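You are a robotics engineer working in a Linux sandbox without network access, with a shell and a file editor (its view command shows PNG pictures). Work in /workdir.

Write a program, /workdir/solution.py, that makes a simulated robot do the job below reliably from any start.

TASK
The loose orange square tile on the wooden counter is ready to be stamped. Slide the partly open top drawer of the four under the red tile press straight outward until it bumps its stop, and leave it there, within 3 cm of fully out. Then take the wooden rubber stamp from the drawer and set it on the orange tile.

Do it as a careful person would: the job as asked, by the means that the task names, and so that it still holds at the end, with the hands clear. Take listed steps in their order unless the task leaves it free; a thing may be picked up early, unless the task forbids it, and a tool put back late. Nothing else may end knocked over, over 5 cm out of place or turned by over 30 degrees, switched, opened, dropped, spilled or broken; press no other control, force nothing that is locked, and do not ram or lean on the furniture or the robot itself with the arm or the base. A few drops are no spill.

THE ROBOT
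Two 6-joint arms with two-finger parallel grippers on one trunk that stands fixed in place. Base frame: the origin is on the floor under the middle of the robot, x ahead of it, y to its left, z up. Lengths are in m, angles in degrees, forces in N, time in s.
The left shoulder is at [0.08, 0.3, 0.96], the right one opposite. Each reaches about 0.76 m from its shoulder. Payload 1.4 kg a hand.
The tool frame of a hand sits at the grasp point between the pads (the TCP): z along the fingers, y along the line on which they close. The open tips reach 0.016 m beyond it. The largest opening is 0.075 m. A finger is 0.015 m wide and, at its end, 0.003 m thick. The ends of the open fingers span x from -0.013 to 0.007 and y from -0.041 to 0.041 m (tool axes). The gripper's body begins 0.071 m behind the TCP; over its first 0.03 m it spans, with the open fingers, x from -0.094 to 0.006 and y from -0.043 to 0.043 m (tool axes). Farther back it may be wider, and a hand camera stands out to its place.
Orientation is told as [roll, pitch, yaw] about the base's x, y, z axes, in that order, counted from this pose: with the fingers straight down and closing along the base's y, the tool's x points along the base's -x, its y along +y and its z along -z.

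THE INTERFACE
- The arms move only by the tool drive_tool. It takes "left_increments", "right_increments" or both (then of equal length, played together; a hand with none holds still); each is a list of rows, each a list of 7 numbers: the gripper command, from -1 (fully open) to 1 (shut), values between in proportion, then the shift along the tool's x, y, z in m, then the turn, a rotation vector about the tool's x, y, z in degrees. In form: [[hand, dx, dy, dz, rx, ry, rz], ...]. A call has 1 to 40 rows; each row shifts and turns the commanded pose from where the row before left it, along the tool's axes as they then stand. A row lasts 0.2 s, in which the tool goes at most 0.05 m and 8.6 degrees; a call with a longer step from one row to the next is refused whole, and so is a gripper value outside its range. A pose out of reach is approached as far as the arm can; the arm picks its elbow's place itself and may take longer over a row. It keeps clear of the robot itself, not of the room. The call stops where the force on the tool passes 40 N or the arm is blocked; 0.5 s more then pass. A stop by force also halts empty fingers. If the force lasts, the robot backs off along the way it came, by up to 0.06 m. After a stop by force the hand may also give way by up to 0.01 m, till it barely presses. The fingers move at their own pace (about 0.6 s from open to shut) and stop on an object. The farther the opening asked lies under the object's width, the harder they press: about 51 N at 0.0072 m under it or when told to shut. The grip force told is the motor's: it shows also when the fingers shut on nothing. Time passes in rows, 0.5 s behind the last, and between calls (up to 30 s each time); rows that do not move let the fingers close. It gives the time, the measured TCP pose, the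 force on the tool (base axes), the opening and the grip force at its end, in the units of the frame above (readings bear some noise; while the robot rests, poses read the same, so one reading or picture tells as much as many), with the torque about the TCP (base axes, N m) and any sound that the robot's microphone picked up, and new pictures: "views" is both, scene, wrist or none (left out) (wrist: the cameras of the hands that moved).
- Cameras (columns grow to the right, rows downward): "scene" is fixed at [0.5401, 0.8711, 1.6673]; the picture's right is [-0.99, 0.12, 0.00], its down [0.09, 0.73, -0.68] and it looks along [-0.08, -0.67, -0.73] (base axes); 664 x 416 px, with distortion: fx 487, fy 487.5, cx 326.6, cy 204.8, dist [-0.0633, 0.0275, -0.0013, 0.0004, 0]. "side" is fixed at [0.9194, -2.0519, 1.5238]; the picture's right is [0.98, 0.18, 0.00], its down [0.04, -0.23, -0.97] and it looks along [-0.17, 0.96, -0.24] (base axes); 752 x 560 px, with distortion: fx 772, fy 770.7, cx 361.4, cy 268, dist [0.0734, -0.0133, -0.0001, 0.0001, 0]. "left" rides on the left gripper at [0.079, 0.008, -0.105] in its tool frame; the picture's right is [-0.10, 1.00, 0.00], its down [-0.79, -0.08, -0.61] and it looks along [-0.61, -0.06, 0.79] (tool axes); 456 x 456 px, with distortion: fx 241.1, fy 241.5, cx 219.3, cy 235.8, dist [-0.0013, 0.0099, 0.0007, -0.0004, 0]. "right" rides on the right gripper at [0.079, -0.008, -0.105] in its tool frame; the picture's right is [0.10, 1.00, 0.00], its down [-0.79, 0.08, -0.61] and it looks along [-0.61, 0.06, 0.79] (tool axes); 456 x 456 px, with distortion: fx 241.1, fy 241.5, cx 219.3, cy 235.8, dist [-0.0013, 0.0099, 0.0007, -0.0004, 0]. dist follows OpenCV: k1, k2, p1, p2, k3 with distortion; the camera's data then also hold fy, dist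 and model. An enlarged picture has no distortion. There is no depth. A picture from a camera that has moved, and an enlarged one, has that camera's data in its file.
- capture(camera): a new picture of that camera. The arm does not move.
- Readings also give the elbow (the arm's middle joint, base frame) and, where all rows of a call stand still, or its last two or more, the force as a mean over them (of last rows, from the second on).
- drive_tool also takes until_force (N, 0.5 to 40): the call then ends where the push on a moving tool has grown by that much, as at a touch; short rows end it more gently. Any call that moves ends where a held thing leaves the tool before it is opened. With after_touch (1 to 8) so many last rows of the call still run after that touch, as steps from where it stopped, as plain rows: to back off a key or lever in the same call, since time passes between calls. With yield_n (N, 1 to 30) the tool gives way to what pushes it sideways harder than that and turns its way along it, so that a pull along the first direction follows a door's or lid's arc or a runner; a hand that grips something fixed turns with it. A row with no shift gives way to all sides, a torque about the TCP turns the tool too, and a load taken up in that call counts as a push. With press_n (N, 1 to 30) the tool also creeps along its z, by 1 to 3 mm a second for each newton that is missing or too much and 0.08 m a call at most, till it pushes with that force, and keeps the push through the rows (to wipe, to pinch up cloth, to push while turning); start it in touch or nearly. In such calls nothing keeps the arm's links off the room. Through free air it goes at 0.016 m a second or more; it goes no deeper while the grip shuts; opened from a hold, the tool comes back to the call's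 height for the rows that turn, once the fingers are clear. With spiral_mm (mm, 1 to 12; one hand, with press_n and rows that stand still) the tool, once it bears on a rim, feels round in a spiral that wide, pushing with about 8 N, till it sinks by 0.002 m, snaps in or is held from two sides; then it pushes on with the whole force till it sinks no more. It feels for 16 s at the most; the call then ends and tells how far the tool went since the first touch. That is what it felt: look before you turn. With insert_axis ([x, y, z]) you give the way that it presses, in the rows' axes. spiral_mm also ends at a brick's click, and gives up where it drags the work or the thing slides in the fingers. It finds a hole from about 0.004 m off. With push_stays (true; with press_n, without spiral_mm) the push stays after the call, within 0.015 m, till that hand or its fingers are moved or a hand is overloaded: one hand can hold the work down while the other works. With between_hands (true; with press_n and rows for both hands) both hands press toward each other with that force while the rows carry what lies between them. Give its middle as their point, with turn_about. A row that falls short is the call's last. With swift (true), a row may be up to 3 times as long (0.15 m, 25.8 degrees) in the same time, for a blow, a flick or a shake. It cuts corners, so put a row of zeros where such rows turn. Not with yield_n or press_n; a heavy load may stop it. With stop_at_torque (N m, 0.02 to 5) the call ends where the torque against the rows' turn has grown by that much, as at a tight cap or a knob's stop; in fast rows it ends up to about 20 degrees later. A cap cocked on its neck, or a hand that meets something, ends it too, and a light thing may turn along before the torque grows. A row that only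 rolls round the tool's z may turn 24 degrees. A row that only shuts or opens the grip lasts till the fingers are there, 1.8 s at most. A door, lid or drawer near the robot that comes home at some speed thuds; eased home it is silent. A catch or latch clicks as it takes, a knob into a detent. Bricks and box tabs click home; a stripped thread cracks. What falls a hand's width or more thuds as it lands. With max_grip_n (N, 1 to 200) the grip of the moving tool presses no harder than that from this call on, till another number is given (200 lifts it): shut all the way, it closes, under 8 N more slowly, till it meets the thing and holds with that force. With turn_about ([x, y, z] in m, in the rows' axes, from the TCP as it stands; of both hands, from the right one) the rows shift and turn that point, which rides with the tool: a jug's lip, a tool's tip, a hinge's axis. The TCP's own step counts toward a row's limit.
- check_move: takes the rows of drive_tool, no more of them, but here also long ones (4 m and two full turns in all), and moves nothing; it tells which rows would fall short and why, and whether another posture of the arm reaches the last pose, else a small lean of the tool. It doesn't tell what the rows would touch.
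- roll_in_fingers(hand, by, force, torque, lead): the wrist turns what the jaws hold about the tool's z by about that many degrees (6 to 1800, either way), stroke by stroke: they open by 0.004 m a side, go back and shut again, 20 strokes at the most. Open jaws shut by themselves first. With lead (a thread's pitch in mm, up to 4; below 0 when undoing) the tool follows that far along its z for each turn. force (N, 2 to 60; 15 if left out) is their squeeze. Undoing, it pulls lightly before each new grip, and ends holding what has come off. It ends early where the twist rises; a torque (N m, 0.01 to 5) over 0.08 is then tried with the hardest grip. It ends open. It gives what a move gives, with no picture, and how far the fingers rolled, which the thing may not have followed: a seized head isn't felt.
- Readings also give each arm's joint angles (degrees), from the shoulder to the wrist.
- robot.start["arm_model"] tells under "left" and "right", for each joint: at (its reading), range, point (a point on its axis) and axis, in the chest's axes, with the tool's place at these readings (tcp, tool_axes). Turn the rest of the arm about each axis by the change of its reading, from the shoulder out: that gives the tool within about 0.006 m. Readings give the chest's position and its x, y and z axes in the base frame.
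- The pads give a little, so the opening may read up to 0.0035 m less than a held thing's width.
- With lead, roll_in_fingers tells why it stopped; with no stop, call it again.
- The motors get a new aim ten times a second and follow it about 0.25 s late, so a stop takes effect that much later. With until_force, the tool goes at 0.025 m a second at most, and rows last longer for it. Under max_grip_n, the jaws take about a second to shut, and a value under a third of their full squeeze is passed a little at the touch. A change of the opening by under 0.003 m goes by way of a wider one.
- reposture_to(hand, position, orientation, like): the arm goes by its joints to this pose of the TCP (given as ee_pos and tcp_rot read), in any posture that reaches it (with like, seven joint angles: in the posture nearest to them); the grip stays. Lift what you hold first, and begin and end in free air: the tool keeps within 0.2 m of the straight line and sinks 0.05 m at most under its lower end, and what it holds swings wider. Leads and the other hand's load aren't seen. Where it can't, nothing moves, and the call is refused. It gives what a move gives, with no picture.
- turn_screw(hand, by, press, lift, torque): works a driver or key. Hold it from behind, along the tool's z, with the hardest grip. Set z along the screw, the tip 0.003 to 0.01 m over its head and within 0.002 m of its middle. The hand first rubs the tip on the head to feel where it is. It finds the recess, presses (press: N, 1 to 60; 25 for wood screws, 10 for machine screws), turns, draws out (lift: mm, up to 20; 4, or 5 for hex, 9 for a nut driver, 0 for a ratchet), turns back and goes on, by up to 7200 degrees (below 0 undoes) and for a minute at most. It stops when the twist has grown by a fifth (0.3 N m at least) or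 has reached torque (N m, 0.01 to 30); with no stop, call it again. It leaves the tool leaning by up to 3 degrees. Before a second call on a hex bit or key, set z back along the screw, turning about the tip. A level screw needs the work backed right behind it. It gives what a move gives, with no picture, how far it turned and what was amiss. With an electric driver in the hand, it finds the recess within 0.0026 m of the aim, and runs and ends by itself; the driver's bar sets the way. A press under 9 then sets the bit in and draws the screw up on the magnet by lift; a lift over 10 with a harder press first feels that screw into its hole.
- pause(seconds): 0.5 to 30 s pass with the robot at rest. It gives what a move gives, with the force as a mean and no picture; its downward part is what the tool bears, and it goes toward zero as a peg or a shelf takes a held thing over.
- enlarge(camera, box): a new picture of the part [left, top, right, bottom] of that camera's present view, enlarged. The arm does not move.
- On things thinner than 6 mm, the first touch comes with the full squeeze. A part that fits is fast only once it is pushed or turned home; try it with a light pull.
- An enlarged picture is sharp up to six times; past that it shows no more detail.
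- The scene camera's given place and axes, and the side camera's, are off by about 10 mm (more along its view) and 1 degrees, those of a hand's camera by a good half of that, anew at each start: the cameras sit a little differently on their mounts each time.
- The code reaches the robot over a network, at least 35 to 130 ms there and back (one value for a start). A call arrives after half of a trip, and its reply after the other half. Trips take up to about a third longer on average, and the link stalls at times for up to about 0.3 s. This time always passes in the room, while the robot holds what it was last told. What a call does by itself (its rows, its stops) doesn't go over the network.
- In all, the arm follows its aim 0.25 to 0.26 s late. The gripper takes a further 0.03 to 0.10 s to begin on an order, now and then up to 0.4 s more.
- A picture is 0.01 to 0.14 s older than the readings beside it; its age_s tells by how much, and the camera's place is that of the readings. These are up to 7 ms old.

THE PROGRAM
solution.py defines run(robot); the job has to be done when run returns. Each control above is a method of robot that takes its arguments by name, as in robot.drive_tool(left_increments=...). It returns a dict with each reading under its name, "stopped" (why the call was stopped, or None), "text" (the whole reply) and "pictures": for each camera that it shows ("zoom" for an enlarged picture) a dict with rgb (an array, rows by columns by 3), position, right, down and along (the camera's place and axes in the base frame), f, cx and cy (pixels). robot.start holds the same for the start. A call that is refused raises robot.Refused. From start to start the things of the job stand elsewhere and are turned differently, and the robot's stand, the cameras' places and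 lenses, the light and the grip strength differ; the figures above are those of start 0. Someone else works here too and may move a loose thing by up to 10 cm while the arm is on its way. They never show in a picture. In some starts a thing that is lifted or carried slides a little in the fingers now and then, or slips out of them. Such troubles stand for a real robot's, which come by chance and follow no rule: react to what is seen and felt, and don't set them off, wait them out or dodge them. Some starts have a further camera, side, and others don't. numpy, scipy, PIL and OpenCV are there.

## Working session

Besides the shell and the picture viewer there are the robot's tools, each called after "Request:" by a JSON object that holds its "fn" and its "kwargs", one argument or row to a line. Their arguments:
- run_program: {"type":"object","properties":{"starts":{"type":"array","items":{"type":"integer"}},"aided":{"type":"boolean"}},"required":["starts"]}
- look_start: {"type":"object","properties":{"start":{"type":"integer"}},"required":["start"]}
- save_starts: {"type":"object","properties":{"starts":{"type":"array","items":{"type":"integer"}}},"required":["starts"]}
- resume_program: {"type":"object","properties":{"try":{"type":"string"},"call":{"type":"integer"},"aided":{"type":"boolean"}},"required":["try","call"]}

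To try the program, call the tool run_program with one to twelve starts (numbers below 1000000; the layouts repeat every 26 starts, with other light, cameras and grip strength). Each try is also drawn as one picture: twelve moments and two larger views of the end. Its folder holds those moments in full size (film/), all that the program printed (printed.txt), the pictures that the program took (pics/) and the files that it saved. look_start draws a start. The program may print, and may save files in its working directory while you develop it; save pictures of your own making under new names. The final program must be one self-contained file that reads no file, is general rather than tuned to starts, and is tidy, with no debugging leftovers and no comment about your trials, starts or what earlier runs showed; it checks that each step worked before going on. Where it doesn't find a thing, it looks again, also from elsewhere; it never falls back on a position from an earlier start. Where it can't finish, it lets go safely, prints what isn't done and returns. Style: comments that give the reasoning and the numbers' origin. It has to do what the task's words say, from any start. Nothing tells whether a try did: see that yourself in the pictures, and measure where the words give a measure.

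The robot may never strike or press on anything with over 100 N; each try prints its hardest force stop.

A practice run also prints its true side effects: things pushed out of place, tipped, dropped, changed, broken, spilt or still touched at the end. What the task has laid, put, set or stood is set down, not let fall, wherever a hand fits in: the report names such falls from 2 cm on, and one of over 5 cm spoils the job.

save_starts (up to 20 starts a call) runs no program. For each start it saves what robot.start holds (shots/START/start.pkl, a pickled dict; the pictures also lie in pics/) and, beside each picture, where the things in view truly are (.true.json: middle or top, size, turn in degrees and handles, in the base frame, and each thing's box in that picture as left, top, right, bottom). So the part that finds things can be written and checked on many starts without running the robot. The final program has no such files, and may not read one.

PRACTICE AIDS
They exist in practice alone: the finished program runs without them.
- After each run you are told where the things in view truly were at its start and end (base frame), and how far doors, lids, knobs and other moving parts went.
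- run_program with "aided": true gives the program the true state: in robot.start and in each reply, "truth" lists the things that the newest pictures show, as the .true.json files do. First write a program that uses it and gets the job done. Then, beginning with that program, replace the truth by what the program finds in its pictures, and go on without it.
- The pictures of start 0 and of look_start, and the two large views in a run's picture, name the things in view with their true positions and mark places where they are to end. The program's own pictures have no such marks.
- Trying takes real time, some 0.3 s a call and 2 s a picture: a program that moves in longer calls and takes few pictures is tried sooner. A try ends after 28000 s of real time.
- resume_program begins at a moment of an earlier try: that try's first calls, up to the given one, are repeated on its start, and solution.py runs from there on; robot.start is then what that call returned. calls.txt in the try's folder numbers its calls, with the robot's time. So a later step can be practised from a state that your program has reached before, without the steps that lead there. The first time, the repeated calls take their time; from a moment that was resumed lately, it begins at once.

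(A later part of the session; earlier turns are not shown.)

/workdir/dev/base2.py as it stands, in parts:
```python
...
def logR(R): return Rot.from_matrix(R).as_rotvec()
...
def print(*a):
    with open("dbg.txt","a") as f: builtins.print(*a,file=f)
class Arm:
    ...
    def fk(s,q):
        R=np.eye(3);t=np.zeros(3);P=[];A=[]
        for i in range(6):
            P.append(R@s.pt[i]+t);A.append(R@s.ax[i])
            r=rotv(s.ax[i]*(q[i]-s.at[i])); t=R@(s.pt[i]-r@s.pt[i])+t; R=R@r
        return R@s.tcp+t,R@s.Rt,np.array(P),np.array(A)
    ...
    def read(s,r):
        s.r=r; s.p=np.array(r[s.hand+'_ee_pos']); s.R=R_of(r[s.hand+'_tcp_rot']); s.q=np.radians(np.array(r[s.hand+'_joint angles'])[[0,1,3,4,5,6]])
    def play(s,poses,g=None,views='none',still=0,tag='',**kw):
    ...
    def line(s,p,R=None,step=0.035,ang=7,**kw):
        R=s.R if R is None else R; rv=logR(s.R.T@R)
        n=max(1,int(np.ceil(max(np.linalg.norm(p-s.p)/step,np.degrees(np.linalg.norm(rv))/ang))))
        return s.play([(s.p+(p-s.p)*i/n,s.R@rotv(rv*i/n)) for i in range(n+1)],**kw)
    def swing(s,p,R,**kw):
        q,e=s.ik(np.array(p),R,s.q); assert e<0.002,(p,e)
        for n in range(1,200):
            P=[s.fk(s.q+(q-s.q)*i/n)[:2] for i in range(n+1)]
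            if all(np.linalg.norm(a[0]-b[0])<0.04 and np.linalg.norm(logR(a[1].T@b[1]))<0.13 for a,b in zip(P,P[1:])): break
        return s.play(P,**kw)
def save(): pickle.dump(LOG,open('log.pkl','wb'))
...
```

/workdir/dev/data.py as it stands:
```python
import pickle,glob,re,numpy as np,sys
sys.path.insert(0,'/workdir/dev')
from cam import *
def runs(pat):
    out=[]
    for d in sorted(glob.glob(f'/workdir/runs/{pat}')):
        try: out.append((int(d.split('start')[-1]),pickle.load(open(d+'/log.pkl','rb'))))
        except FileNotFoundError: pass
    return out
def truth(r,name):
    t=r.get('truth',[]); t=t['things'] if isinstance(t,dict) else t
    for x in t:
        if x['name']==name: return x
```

View /workdir/dev/v.png

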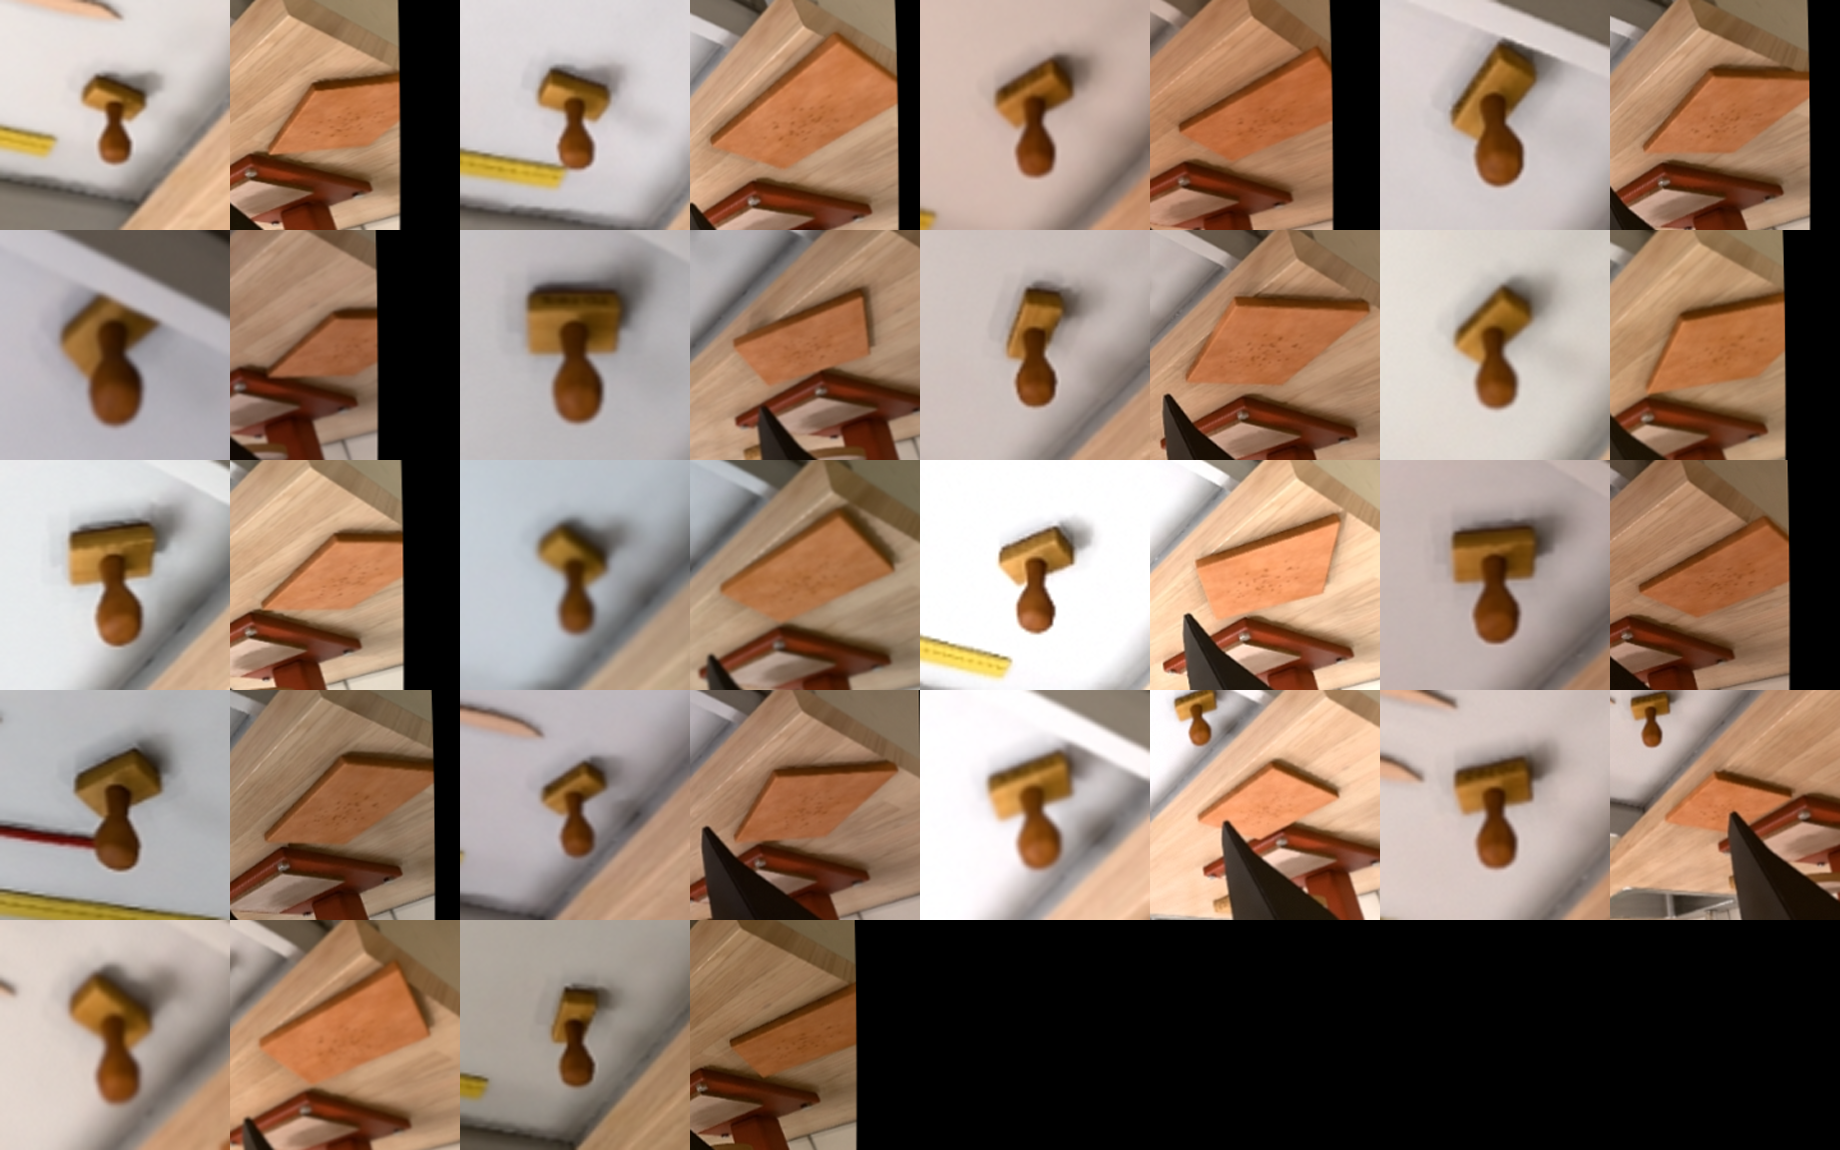

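```bash
cd /workdir; for d in 005_start25 006_start3 006_start15; do grep -E "^(plan|R3|R4|R5|pull)" runs/$d/printed.txt runs/$d/dbg.txt 2>/dev/null | cut -d: -f2- | cut -c1-260; done; python - <<'E'
import sys; sys.path.insert(0,'dev')
from data import *
for s,L in runs('005_start25'):
    for t,r in L:
        if t=='R4': print(r['text'])
E
```

```text
plan (np.float64(9.596969939564048), np.float64(15.096969939564048), 35, 20, 0)
R3 right t 10.6 got [0.67  0.002 0.823] err [0.    0.002 0.006] rot err [ 0.6 -0.9  0.5] F [-6.6, -3.3, 3.3] w 0.0559 q [ 19.  69.  72. -31.  74.  84.] None
R4 right t 14.0 got [0.729 0.039 0.831] err [0.011 0.004 0.036] rot err [ 2.1 -5.1  0.1] F [-3.1, -2.3, 3.5] w 0.0565 q [ 21.  91.  26. -13.  76.  85.] None
R5 right t 16.0 got [0.725 0.039 0.812] err [-0.004  0.    -0.02 ] rot err [-1.8  1.5 -0.2] F [-10.5, -4.4, 4.5] w 0.0118 q [ 21.  92.  27. -12.  77.  84.] None
pull right t 21.1 got [ 0.487 -0.207  0.805] err [ 0.003 -0.006 -0.007] rot err [-4.3  1.3 -1.5] F [5.0, 1.5, -7.8] w 0.0118 q [ -5.  45. 138. -69.  56.  71.] None
pull right t 24.5 got [ 0.457 -0.24   0.802] err [ 0.026  0.023 -0.003] rot err [-1.   0.1 -0.2] F [0.5, 1.2, 0.5] w 0.0118 q [-11.  44. 144. -70.  51.  66.] stopped in row 14 (right hand): the force on the tool changed by as much as was asked; the commanded p
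pulled 0.387269892968715
plan (np.float64(16.764408616460347), np.float64(16.764408616460347), 45, 25, 0)
R3 right t 10.4 got [0.642 0.032 0.827] err [-0.001  0.002  0.005] rot err [ 0.5 -0.9  0.9] F [-6.5, -2.6, 1.9] w 0.056 q [ 21.  67.  69. -20.  67.  79.] None
R4 right t 13.6 got [0.677 0.066 0.773] err [-0.005 -0.005 -0.022] rot err [-1.3  3.2 -0.1] F [-3.1, -2.4, 1.4] w 0.0562 q [23. 92. 25.  2. 70. 80.] None
R5 right t 15.6 got [0.69  0.067 0.788] err [0.012 0.001 0.015] rot err [ 2.8 -1.8 -3.2] F [12.2, 6.5, 0.3] w 0.0119 q [23. 93. 24. -1. 72. 84.] None
pull right t 20.8 got [ 0.451 -0.174  0.789] err [ 0.001 -0.     0.001] rot err [0.8 3.1 1.5] F [1.9, 4.5, 1.0] w 0.0117 q [ -2.  44. 137. -54.  48.  69.] None
pull right t 24.0 got [ 0.418 -0.205  0.79 ] err [0.024 0.026 0.001] rot err [ 0.6  0.7 -0.2] F [-0.7, -0.9, 0.1] w 0.0116 q [ -9.  42. 144. -54.  43.  64.] stopped in row 14 (right hand): the force on the tool changed by as much as was asked; the commanded po
pulled 0.38453040191901605
plan (np.float64(9.67283539346605), np.float64(15.17283539346605), 35, 20, 0)
R3 right t 10.6 got [0.671 0.003 0.822] err [0.002 0.003 0.006] rot err [ 0.4 -0.9  0.7] F [-6.1, -2.0, 3.2] w 0.0559 q [ 19.  69.  71. -31.  74.  84.] None
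R4 right t 13.6 got [0.719 0.034 0.795] err [ 0.001 -0.001 -0.   ] rot err [-0.  -0.3 -0.1] F [-13.6, -5.5, 5.1] w 0.0559 q [ 20.  92.  30. -11.  76.  85.] None
R5 right t 15.6 got [0.721 0.034 0.798] err [0.001 0.    0.003] rot err [-2.1 -2.1  1. ] F [-7.4, -2.6, 3.0] w 0.0119 q [ 20.  92.  28. -10.  76.  82.] None
pull right t 20.7 got [ 0.485 -0.205  0.794] err [ 0.005  0.001 -0.004] rot err [-1.6 -1.  -2.3] F [5.6, 0.5, -0.5] w 0.0115 q [ -4.  49. 138. -74.  56.  71.] None
pull right t 24.1 got [ 0.456 -0.237  0.793] err [ 0.027  0.025 -0.001] rot err [-0.6 -0.  -0.3] F [1.8, 1.0, 0.4] w 0.0115 q [-11.  48. 144. -76.  51.  67.] stopped in row 14 (right hand): the force on the tool changed by as much as was asked; the commanded p
pulled 0.3790608922059885
time_s: 14.0
left_ee_pos: [0.4199, 0.3002, 1.1027]
left_tcp_rot: [-0.3, -38.1, -4.7]
left_force: [1.9, -0.9, 2.0]
left_ft_torque: [0.0, 0.09, 0.06]
left_width: 0.0749
left_grasp_force: 0.0
left_joint angles: [-1.3, -1.5, 0.0, 83.0, 60.5, 86.0, -4.7]
left_elbow: [0.0743, 0.3021, 1.2247]
right_ee_pos: [0.7289, 0.0387, 0.8314]
right_tcp_rot: [75.4, -1.2, -55.0]
right_force: [-3.1, -2.3, 3.5]
right_ft_torque: [-0.01, -0.07, 0.16]
right_width: 0.0565
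right_grasp_force: 1.3
right_joint angles: [20.6, 91.2, 0.0, 26.5, -12.7, 76.4, 85.1]
right_elbow: [0.3255, -0.2011, 0.9549]
right joints allow a turn about the tool's z of: [30.0, -200.0]
chest position: [-0.0, 0.0001, 0.9602]
chest axes: [[1.0, 0.0, 0.0], [0.0, 1.0, 0.0], [0.0, 0.0, 1.0]]
```

```bash
cd /workdir; cat > dev/e4.py <<'E'
def run(robot):
    L=Arm(robot,'left')
    L.line(L.p+[-0.03,0.01,0.12],tag='Lup')
    def pose(j3,pit=30):
        q=np.radians([-55,100-j3/2,j3,0,90,0]); q[3]=np.radians(pit+20-(100-j3/2)-j3+90-12); return L.fk(q)[:2]
    try:
        p,R=pose(90); L.swing(p+[0,0,0.1],R,tag='a')
        for kw in ({},dict(until_force=15)):
          for j3 in (45,35,28,22,15):
            p,R=pose(j3); L.line(p-R[:,2]*0.06,R,tag='back')
            L.line(p,R,step=0.015,tag=f'j{j3} {kw}',**kw)
            for i in range(3):
                r=robot.pause(seconds=0.5); L.read(r); print('   ',L.p-p,np.degrees(L.q).round(1))
    finally: save()
E
cat dev/base2.py dev/e4.py > solution.py
```

```text
(no output)
```

Request:
{"fn": "run_program", "kwargs": {
  "starts": [25],
  "aided": true
}}

```text
start 25: the program ran to its end; ended at 60 s after 52 calls; force stops 0; side effects: none; picture: runs/008_start25/film.png
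truly, at the start (base frame, m): top counter drawer middle [0.89, 0.207, 0.779], slid to 0.1 (shut 0.0, open 0.475); rubber stamp middle [1.015, 0.305, 0.795], turned 37.0 degrees; terracotta tile middle [0.675, 0.318, 0.915], turned -48.0 degrees
truly, at the end (base frame, m): top counter drawer middle [0.89, 0.207, 0.779], slid to 0.1 (shut 0.0, open 0.475); rubber stamp middle [1.015, 0.305, 0.795], turned 37.0 degrees; terracotta tile middle [0.675, 0.318, 0.915], turned -48.0 degrees
truly, parts that move: top counter drawer slides from 0 (shut) to 475 (open) mm: 100 at the start, 100 to 100 on the way, 100 at the end
```

```bash
cd /workdir; cut -c1-220 runs/008_start25/dbg.txt | sed 's/F \[.*w 0.07[0-9]*//'
```

```text
Lup left t 1.4 got [0.367 0.309 1.   ] err [-0.001 -0.001 -0.005] rot err [0.  0.8 0.1]  q [-1. 18. 79. 83. 91. -2.] None
a left t 5.0 got [0.402 0.782 0.876] err [0.005 0.    0.013] rot err [ 0.2 -0.6 -0.5]  q [-55.  42.  86.   0.  90.   0.] None
back left t 6.1 got [0.421 0.816 0.786] err [-0.001 -0.002 -0.005] rot err [-0.4 -0.  -0.1]  q [-55.  60.  73.  -5.  90.   0.] None
j45 {} left t 7.5 got [0.452 0.86  0.758] err [0.002 0.004 0.004] rot err [ 0.5 -0.4  0. ]  q [-55.  78.  43.   6.  90.   0.] None
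    [0.002 0.004 0.004] [-55.1  78.3  42.9   6.1  89.9   0. ]
    [0.002 0.004 0.004] [-55.1  78.3  42.8   6.1  89.9   0. ]
    [0.002 0.004 0.004] [-55.1  78.3  42.8   6.1  89.9   0. ]
back left t 11.6 got [0.425 0.821 0.774] err [-0.003 -0.005 -0.015] rot err [-1.   0.8  0.1]  q [-55.  63.  68.  -2.  90.   0.] None
j35 {} left t 13.0 got [0.456 0.868 0.768] err [0.001 0.003 0.015] rot err [ 0.8 -0.6  0.2]  q [-55.  81.  36.  11.  90.   0.] None
    [0.001 0.003 0.016] [-55.1  80.8  35.5  10.6  90.1   0.1]
    [0.001 0.003 0.016] [-55.1  80.8  35.5  10.7  90.1   0.1]
    [0.001 0.003 0.016] [-55.1  80.8  35.5  10.7  90.1   0.1]
back left t 17.1 got [0.43  0.828 0.774] err [-0.001 -0.002 -0.014] rot err [-1.   0.7  0.2]  q [-55.  65.  65.  -1.  90.   0.] None
j28 {} left t 18.5 got [0.459 0.873 0.767] err [0.001 0.004 0.016] rot err [ 0.9 -0.7  0.2]  q [-55.  84.  28.  14.  90.   0.] None
    [0.002 0.004 0.017] [-55.   84.3  28.4  14.   90.1   0.1]
    [0.002 0.004 0.017] [-55.   84.4  28.3  14.   90.1   0.1]
    [0.002 0.004 0.017] [-55.   84.4  28.3  14.   90.1   0.1]
back left t 22.6 got [0.431 0.83  0.774] err [-0.001 -0.002 -0.013] rot err [-0.7  0.5 -0.2]  q [-55.  66.  64.  -0.  90.  -0.] None
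j22 {} left t 23.9 got [0.461 0.873 0.764] err [0.002 0.002 0.013] rot err [ 0.7 -0.5 -0.2]  q [-55.  88.  22.  17.  90.  -0.] None
    [0.002 0.003 0.014] [-55.   87.5  22.4  17.   89.9  -0.1]
    [0.002 0.003 0.014] [-55.   87.5  22.4  17.   89.9  -0.1]
    [0.002 0.003 0.014] [-55.   87.5  22.4  17.   89.9  -0.1]
back left t 28.1 got [0.432 0.83  0.773] err [-0.001 -0.003 -0.013] rot err [-0.8  0.6 -0.1]  q [-55.  66.  64.  -0.  90.  -0.] None
j15 {} left t 29.5 got [0.462 0.876 0.766] err [0.001 0.004 0.016] rot err [ 1.1 -0.6  0.2]  q [-55.  89.  18.  19.  90.   0.] None
    [0.001 0.004 0.016] [-55.1  89.4  18.4  18.9  90.1   0. ]
    [0.001 0.004 0.016] [-55.1  89.4  18.4  18.9  90.1   0. ]
    [0.001 0.004 0.016] [-55.1  89.4  18.4  18.9  90.1   0. ]
back left t 34.0 got [0.421 0.816 0.776] err [-0.001 -0.002 -0.015] rot err [-1.   0.8  0.1]  q [-55.  62.  72.  -4.  90.   0.] None
j45 {'until_force': 15} left t 36.0 got [0.434 0.835 0.772] err [-0.015 -0.021  0.019] rot err [ 0.1 -0.2  0.1]  q [-55.  67.  63.  -2.  90.   0.] stopped in row 3 (left hand): the force on the
    [-0.015 -0.021  0.019] [-55.   66.9  62.6  -1.7  90.1   0.1]
    [-0.015 -0.021  0.019] [-55.   66.9  62.6  -1.7  90.1   0.1]
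    [-0.015 -0.021  0.019] [-55.   66.9  62.6  -1.7  90.1   0.1]
back left t 39.9 got [0.427 0.824 0.781] err [-0.002 -0.002 -0.008] rot err [-0.7  0.4  0.2]  q [-55.  63.  68.  -2.  90.   0.] None
j35 {'until_force': 15} left t 41.5 got [0.437 0.839 0.788] err [-0.018 -0.025  0.036] rot err [ 0.9 -0.7  0.2]  q [-55.  66.  61.  -0.  90.   0.] stopped in row 2 (left hand): the force on the
    [-0.018 -0.025  0.036] [-55.   65.8  61.4  -0.4  90.1   0.2]
    [-0.018 -0.025  0.036] [-55.   65.8  61.4  -0.4  90.1   0.2]
    [-0.018 -0.025  0.036] [-55.   65.8  61.4  -0.4  90.1   0.2]
back left t 45.4 got [0.428 0.827 0.781] err [-0.003 -0.003 -0.008] rot err [-0.7  0.4  0.2]  q [-55.  64.  66.  -1.  90.   0.] None
j28 {'until_force': 15} left t 47.1 got [0.441 0.844 0.788] err [-0.018 -0.025  0.037] rot err [ 0.9 -0.7  0.2]  q [-55.  67.  58.   1.  90.   0.] stopped in row 2 (left hand): the force on the
    [-0.018 -0.025  0.037] [-55.   67.4  58.2   1.3  90.1   0.2]
    [-0.018 -0.025  0.037] [-55.   67.4  58.2   1.3  90.1   0.2]
    [-0.018 -0.025  0.037] [-55.   67.4  58.2   1.3  90.1   0.2]
back left t 51.0 got [0.431 0.83  0.781] err [-0.001 -0.002 -0.006] rot err [-0.7  0.4  0.1]  q [-55.  65.  64.  -0.  90.   0.] None
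j22 {'until_force': 15} left t 52.2 got [0.435 0.835 0.788] err [-0.024 -0.036  0.037] rot err [ 0.1 -0.2  0.1]  q [-55.  65.  62.   0.  90.   0.] stopped in row 1 (left hand): the force on th
    [-0.025 -0.035  0.038] [-55.   65.1  62.4   0.4  90.1   0.2]
    [-0.025 -0.035  0.038] [-55.   65.1  62.4   0.4  90.1   0.2]
    [-0.025 -0.035  0.038] [-55.   65.1  62.4   0.4  90.1   0.2]
back left t 56.1 got [0.431 0.831 0.78 ] err [-0.002 -0.002 -0.006] rot err [-0.8  0.5  0.2]  q [-55.  65.  64.   0.  90.   0.] None
j15 {'until_force': 15} left t 57.2 got [0.434 0.834 0.784] err [-0.027 -0.037  0.034] rot err [-0.2  0.1  0.2]  q [-55.  65.  63.   0.  90.   0.] stopped in row 1 (left hand): the force on the
    [-0.027 -0.037  0.034] [-55.   65.4  62.5   0.3  90.1   0.2]
    [-0.027 -0.037  0.034] [-55.   65.4  62.5   0.3  90.1   0.2]
    [-0.027 -0.038  0.034] [-55.   65.4  62.5   0.3  90.1   0.2]
```

```bash
cd /workdir; cat > dev/e5.py <<'E'
def run(robot):
    out=[]; rng=np.random.default_rng(0)
    for hand,sg in (('left',1),('right',-1)):
        A=Arm(robot,hand); cmd=(A.p,A.R); qc=A.q.copy()
        def go(q):
            nonlocal cmd,qc
            for n in range(1,200):
                P=[A.fk(qc+(q-qc)*i/n)[:2] for i in range(n+1)]
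                if all(np.linalg.norm(a[0]-b[0])<0.03 and np.linalg.norm(logR(a[1].T@b[1]))<0.12 for a,b in zip(P,P[1:])): break
            P[0]=cmd; r=A.play(P); out.append((hand,qc,q,A.q.copy(),r['stopped'],r[hand+'_force'])); cmd=P[-1]; qc=q
        go(A.q+np.radians([0,-12,-14,23,0,0]))
        for base in ([-55*sg,30,90,20,90,0],[-55*sg,70,45,10,60,80]):
            b=np.radians(base); go(b)
            for i in range(8): go(b+np.radians(rng.choice([-1,1],6)*rng.uniform(1,5,6)))
    pickle.dump(out,open('fr.pkl','wb'))
E
cat dev/base2.py dev/e5.py > solution.py
```

```text
(no output)
```

Request:
{"fn": "run_program", "kwargs": {
  "starts": [25,3,15],
  "aided": true
}}

```text
start 25: the program ran to its end; ended at 56 s after 38 calls; force stops 0; side effects: none; picture: runs/009_start25/film.png
truly, at the start (base frame, m): top counter drawer middle [0.89, 0.207, 0.779], slid to 0.1 (shut 0.0, open 0.475); rubber stamp middle [1.015, 0.305, 0.795], turned 37.0 degrees; terracotta tile middle [0.675, 0.318, 0.915], turned -48.0 degrees
truly, at the end (base frame, m): top counter drawer middle [0.89, 0.207, 0.779], slid to 0.1 (shut 0.0, open 0.475); terracotta tile middle [0.675, 0.318, 0.915], turned -48.0 degrees
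truly, parts that move: top counter drawer slides from 0 (shut) to 475 (open) mm: 100 at the start, 100 to 100 on the way, 100 at the end

start 3: the program ran to its end; ended at 57 s after 38 calls; force stops 0; side effects: none; picture: runs/009_start3/film.png
truly, at the start (base frame, m): top counter drawer middle [0.854, 0.242, 0.779], slid to 0.1 (shut 0.0, open 0.475); rubber stamp middle [0.873, 0.291, 0.795], turned 89.0 degrees; terracotta tile middle [0.687, 0.376, 0.915], turned 146.0 degrees; pointed wooden modelling tool middle [0.715, 0.244, 0.762], turned 47.0 degrees
truly, at the end (base frame, m): top counter drawer middle [0.854, 0.242, 0.779], slid to 0.1 (shut 0.0, open 0.475); rubber stamp middle [0.873, 0.291, 0.795], turned 89.0 degrees; terracotta tile middle [0.687, 0.376, 0.915], turned 146.0 degrees; pointed wooden modelling tool middle [0.715, 0.244, 0.762], turned 47.0 degrees
truly, parts that move: top counter drawer slides from 0 (shut) to 475 (open) mm: 100 at the start, 100 to 100 on the way, 100 at the end

start 15: the program ran to its end; ended at 57 s after 38 calls; force stops 0; side effects: none; picture: runs/009_start15/film.png
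truly, at the start (base frame, m): top counter drawer middle [0.89, 0.207, 0.779], slid to 0.1 (shut 0.0, open 0.475); terracotta tile middle [0.732, 0.367, 0.915], turned 66.0 degrees; round-end wooden modelling tool middle [0.73, 0.273, 0.762], turned 45.0 degrees; pointed wooden modelling tool middle [0.772, 0.231, 0.762], turned 47.0 degrees
truly, at the end (base frame, m): top counter drawer middle [0.89, 0.207, 0.779], slid to 0.1 (shut 0.0, open 0.475); terracotta tile middle [0.732, 0.367, 0.915], turned 66.0 degrees; round-end wooden modelling tool middle [0.73, 0.273, 0.762], turned 45.0 degrees
truly, parts that move: top counter drawer slides from 0 (shut) to 475 (open) mm: 100 at the start, 100 to 100 on the way, 100 at the end
```

```bash
cd /workdir; python - <<'E'
import pickle,numpy as np
np.set_printoptions(precision=2,suppress=True,linewidth=200)
for s in (25,3,15):
    D=pickle.load(open(f'runs/009_start{s}/fr.pkl','rb'))
    for hand in ('left','right'):
        X=[d for d in D if d[0]==hand]
        for part in (X[2:10],X[11:19]):
            dq=np.degrees([d[2]-d[1] for d in part]); e=np.degrees([d[3]-d[2] for d in part]); out=[]
            for j in range(6):
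                m=abs(dq[:,j])>1.8; A=np.c_[np.ones(m.sum()),-np.sign(dq[m,j])]; c=np.linalg.lstsq(A,e[m,j],rcond=None)[0]; out.append((*c,np.std(e[m,j]-A@c)))
            out=np.array(out); print(s,hand[0],'sag',out[:,0],'lag',out[:,1],'res',out[:,2])
E
```

```text
25 l sag [-0.01  0.16 -0.38  0.18  0.07 -0.07] lag [0.18 0.66 0.27 0.57 0.26 0.41] res [0.05 0.22 0.22 0.26 0.16 0.09]
25 l sag [-0.14 -0.16  0.51 -0.08 -0.03 -0.04] lag [0.14 1.17 0.36 0.35 0.35 0.36] res [0.06 0.38 0.83 0.37 0.13 0.06]
25 r sag [-0.05 -0.08  0.37 -0.01  0.   -0.03] lag [0.14 0.87 0.19 0.24 0.41 0.4 ] res [0.08 0.11 0.23 0.22 0.15 0.06]
25 r sag [-0.01  0.2  -0.06  0.6  -0.02 -0.12] lag [0.14 0.75 0.37 0.55 0.38 0.34] res [0.05 0.28 0.49 0.17 0.16 0.13]
3 l sag [-0.14  0.07  0.27 -0.11 -0.11  0.08] lag [0.18 0.82 0.12 0.49 0.31 0.26] res [0.18 0.3  0.25 0.26 0.12 0.09]
3 l sag [ 0.16 -0.38  0.66 -0.78  0.21  0.16] lag [0.14 0.76 0.61 0.52 0.18 0.26] res [0.16 0.64 0.64 0.64 0.23 0.14]
3 r sag [ 0.01 -0.05  0.26 -0.23 -0.06 -0.05] lag [0.33 0.73 0.48 0.29 0.37 0.32] res [0.09 0.29 0.33 0.18 0.22 0.15]
3 r sag [-0.04  0.02  0.19  0.1   0.02 -0.12] lag [0.07 0.7  0.58 0.15 0.24 0.24] res [0.03 0.31 0.71 0.45 0.09 0.19]
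15 l sag [-0.04  0.09  0.03  0.21 -0.16 -0.03] lag [0.22 0.77 0.41 0.4  0.39 0.14] res [0.07 0.2  0.27 0.24 0.13 0.1 ]
15 l sag [-0.06  0.08  0.42 -0.4  -0.08 -0.01] lag [0.17 0.86 0.32 0.13 0.3  0.3 ] res [0.12 0.22 0.6  0.3  0.09 0.14]
15 r sag [-0.02  0.06  0.05  0.05  0.1   0.1 ] lag [0.01 0.8  0.4  0.27 0.21 0.53] res [0.09 0.16 0.21 0.25 0.11 0.08]
15 r sag [ 0.05  0.58 -0.52  0.47  0.   -0.18] lag [ 0.13  0.8  -0.    0.18  0.46  0.33] res [0.06 0.18 0.35 0.39 0.14 0.11]
```

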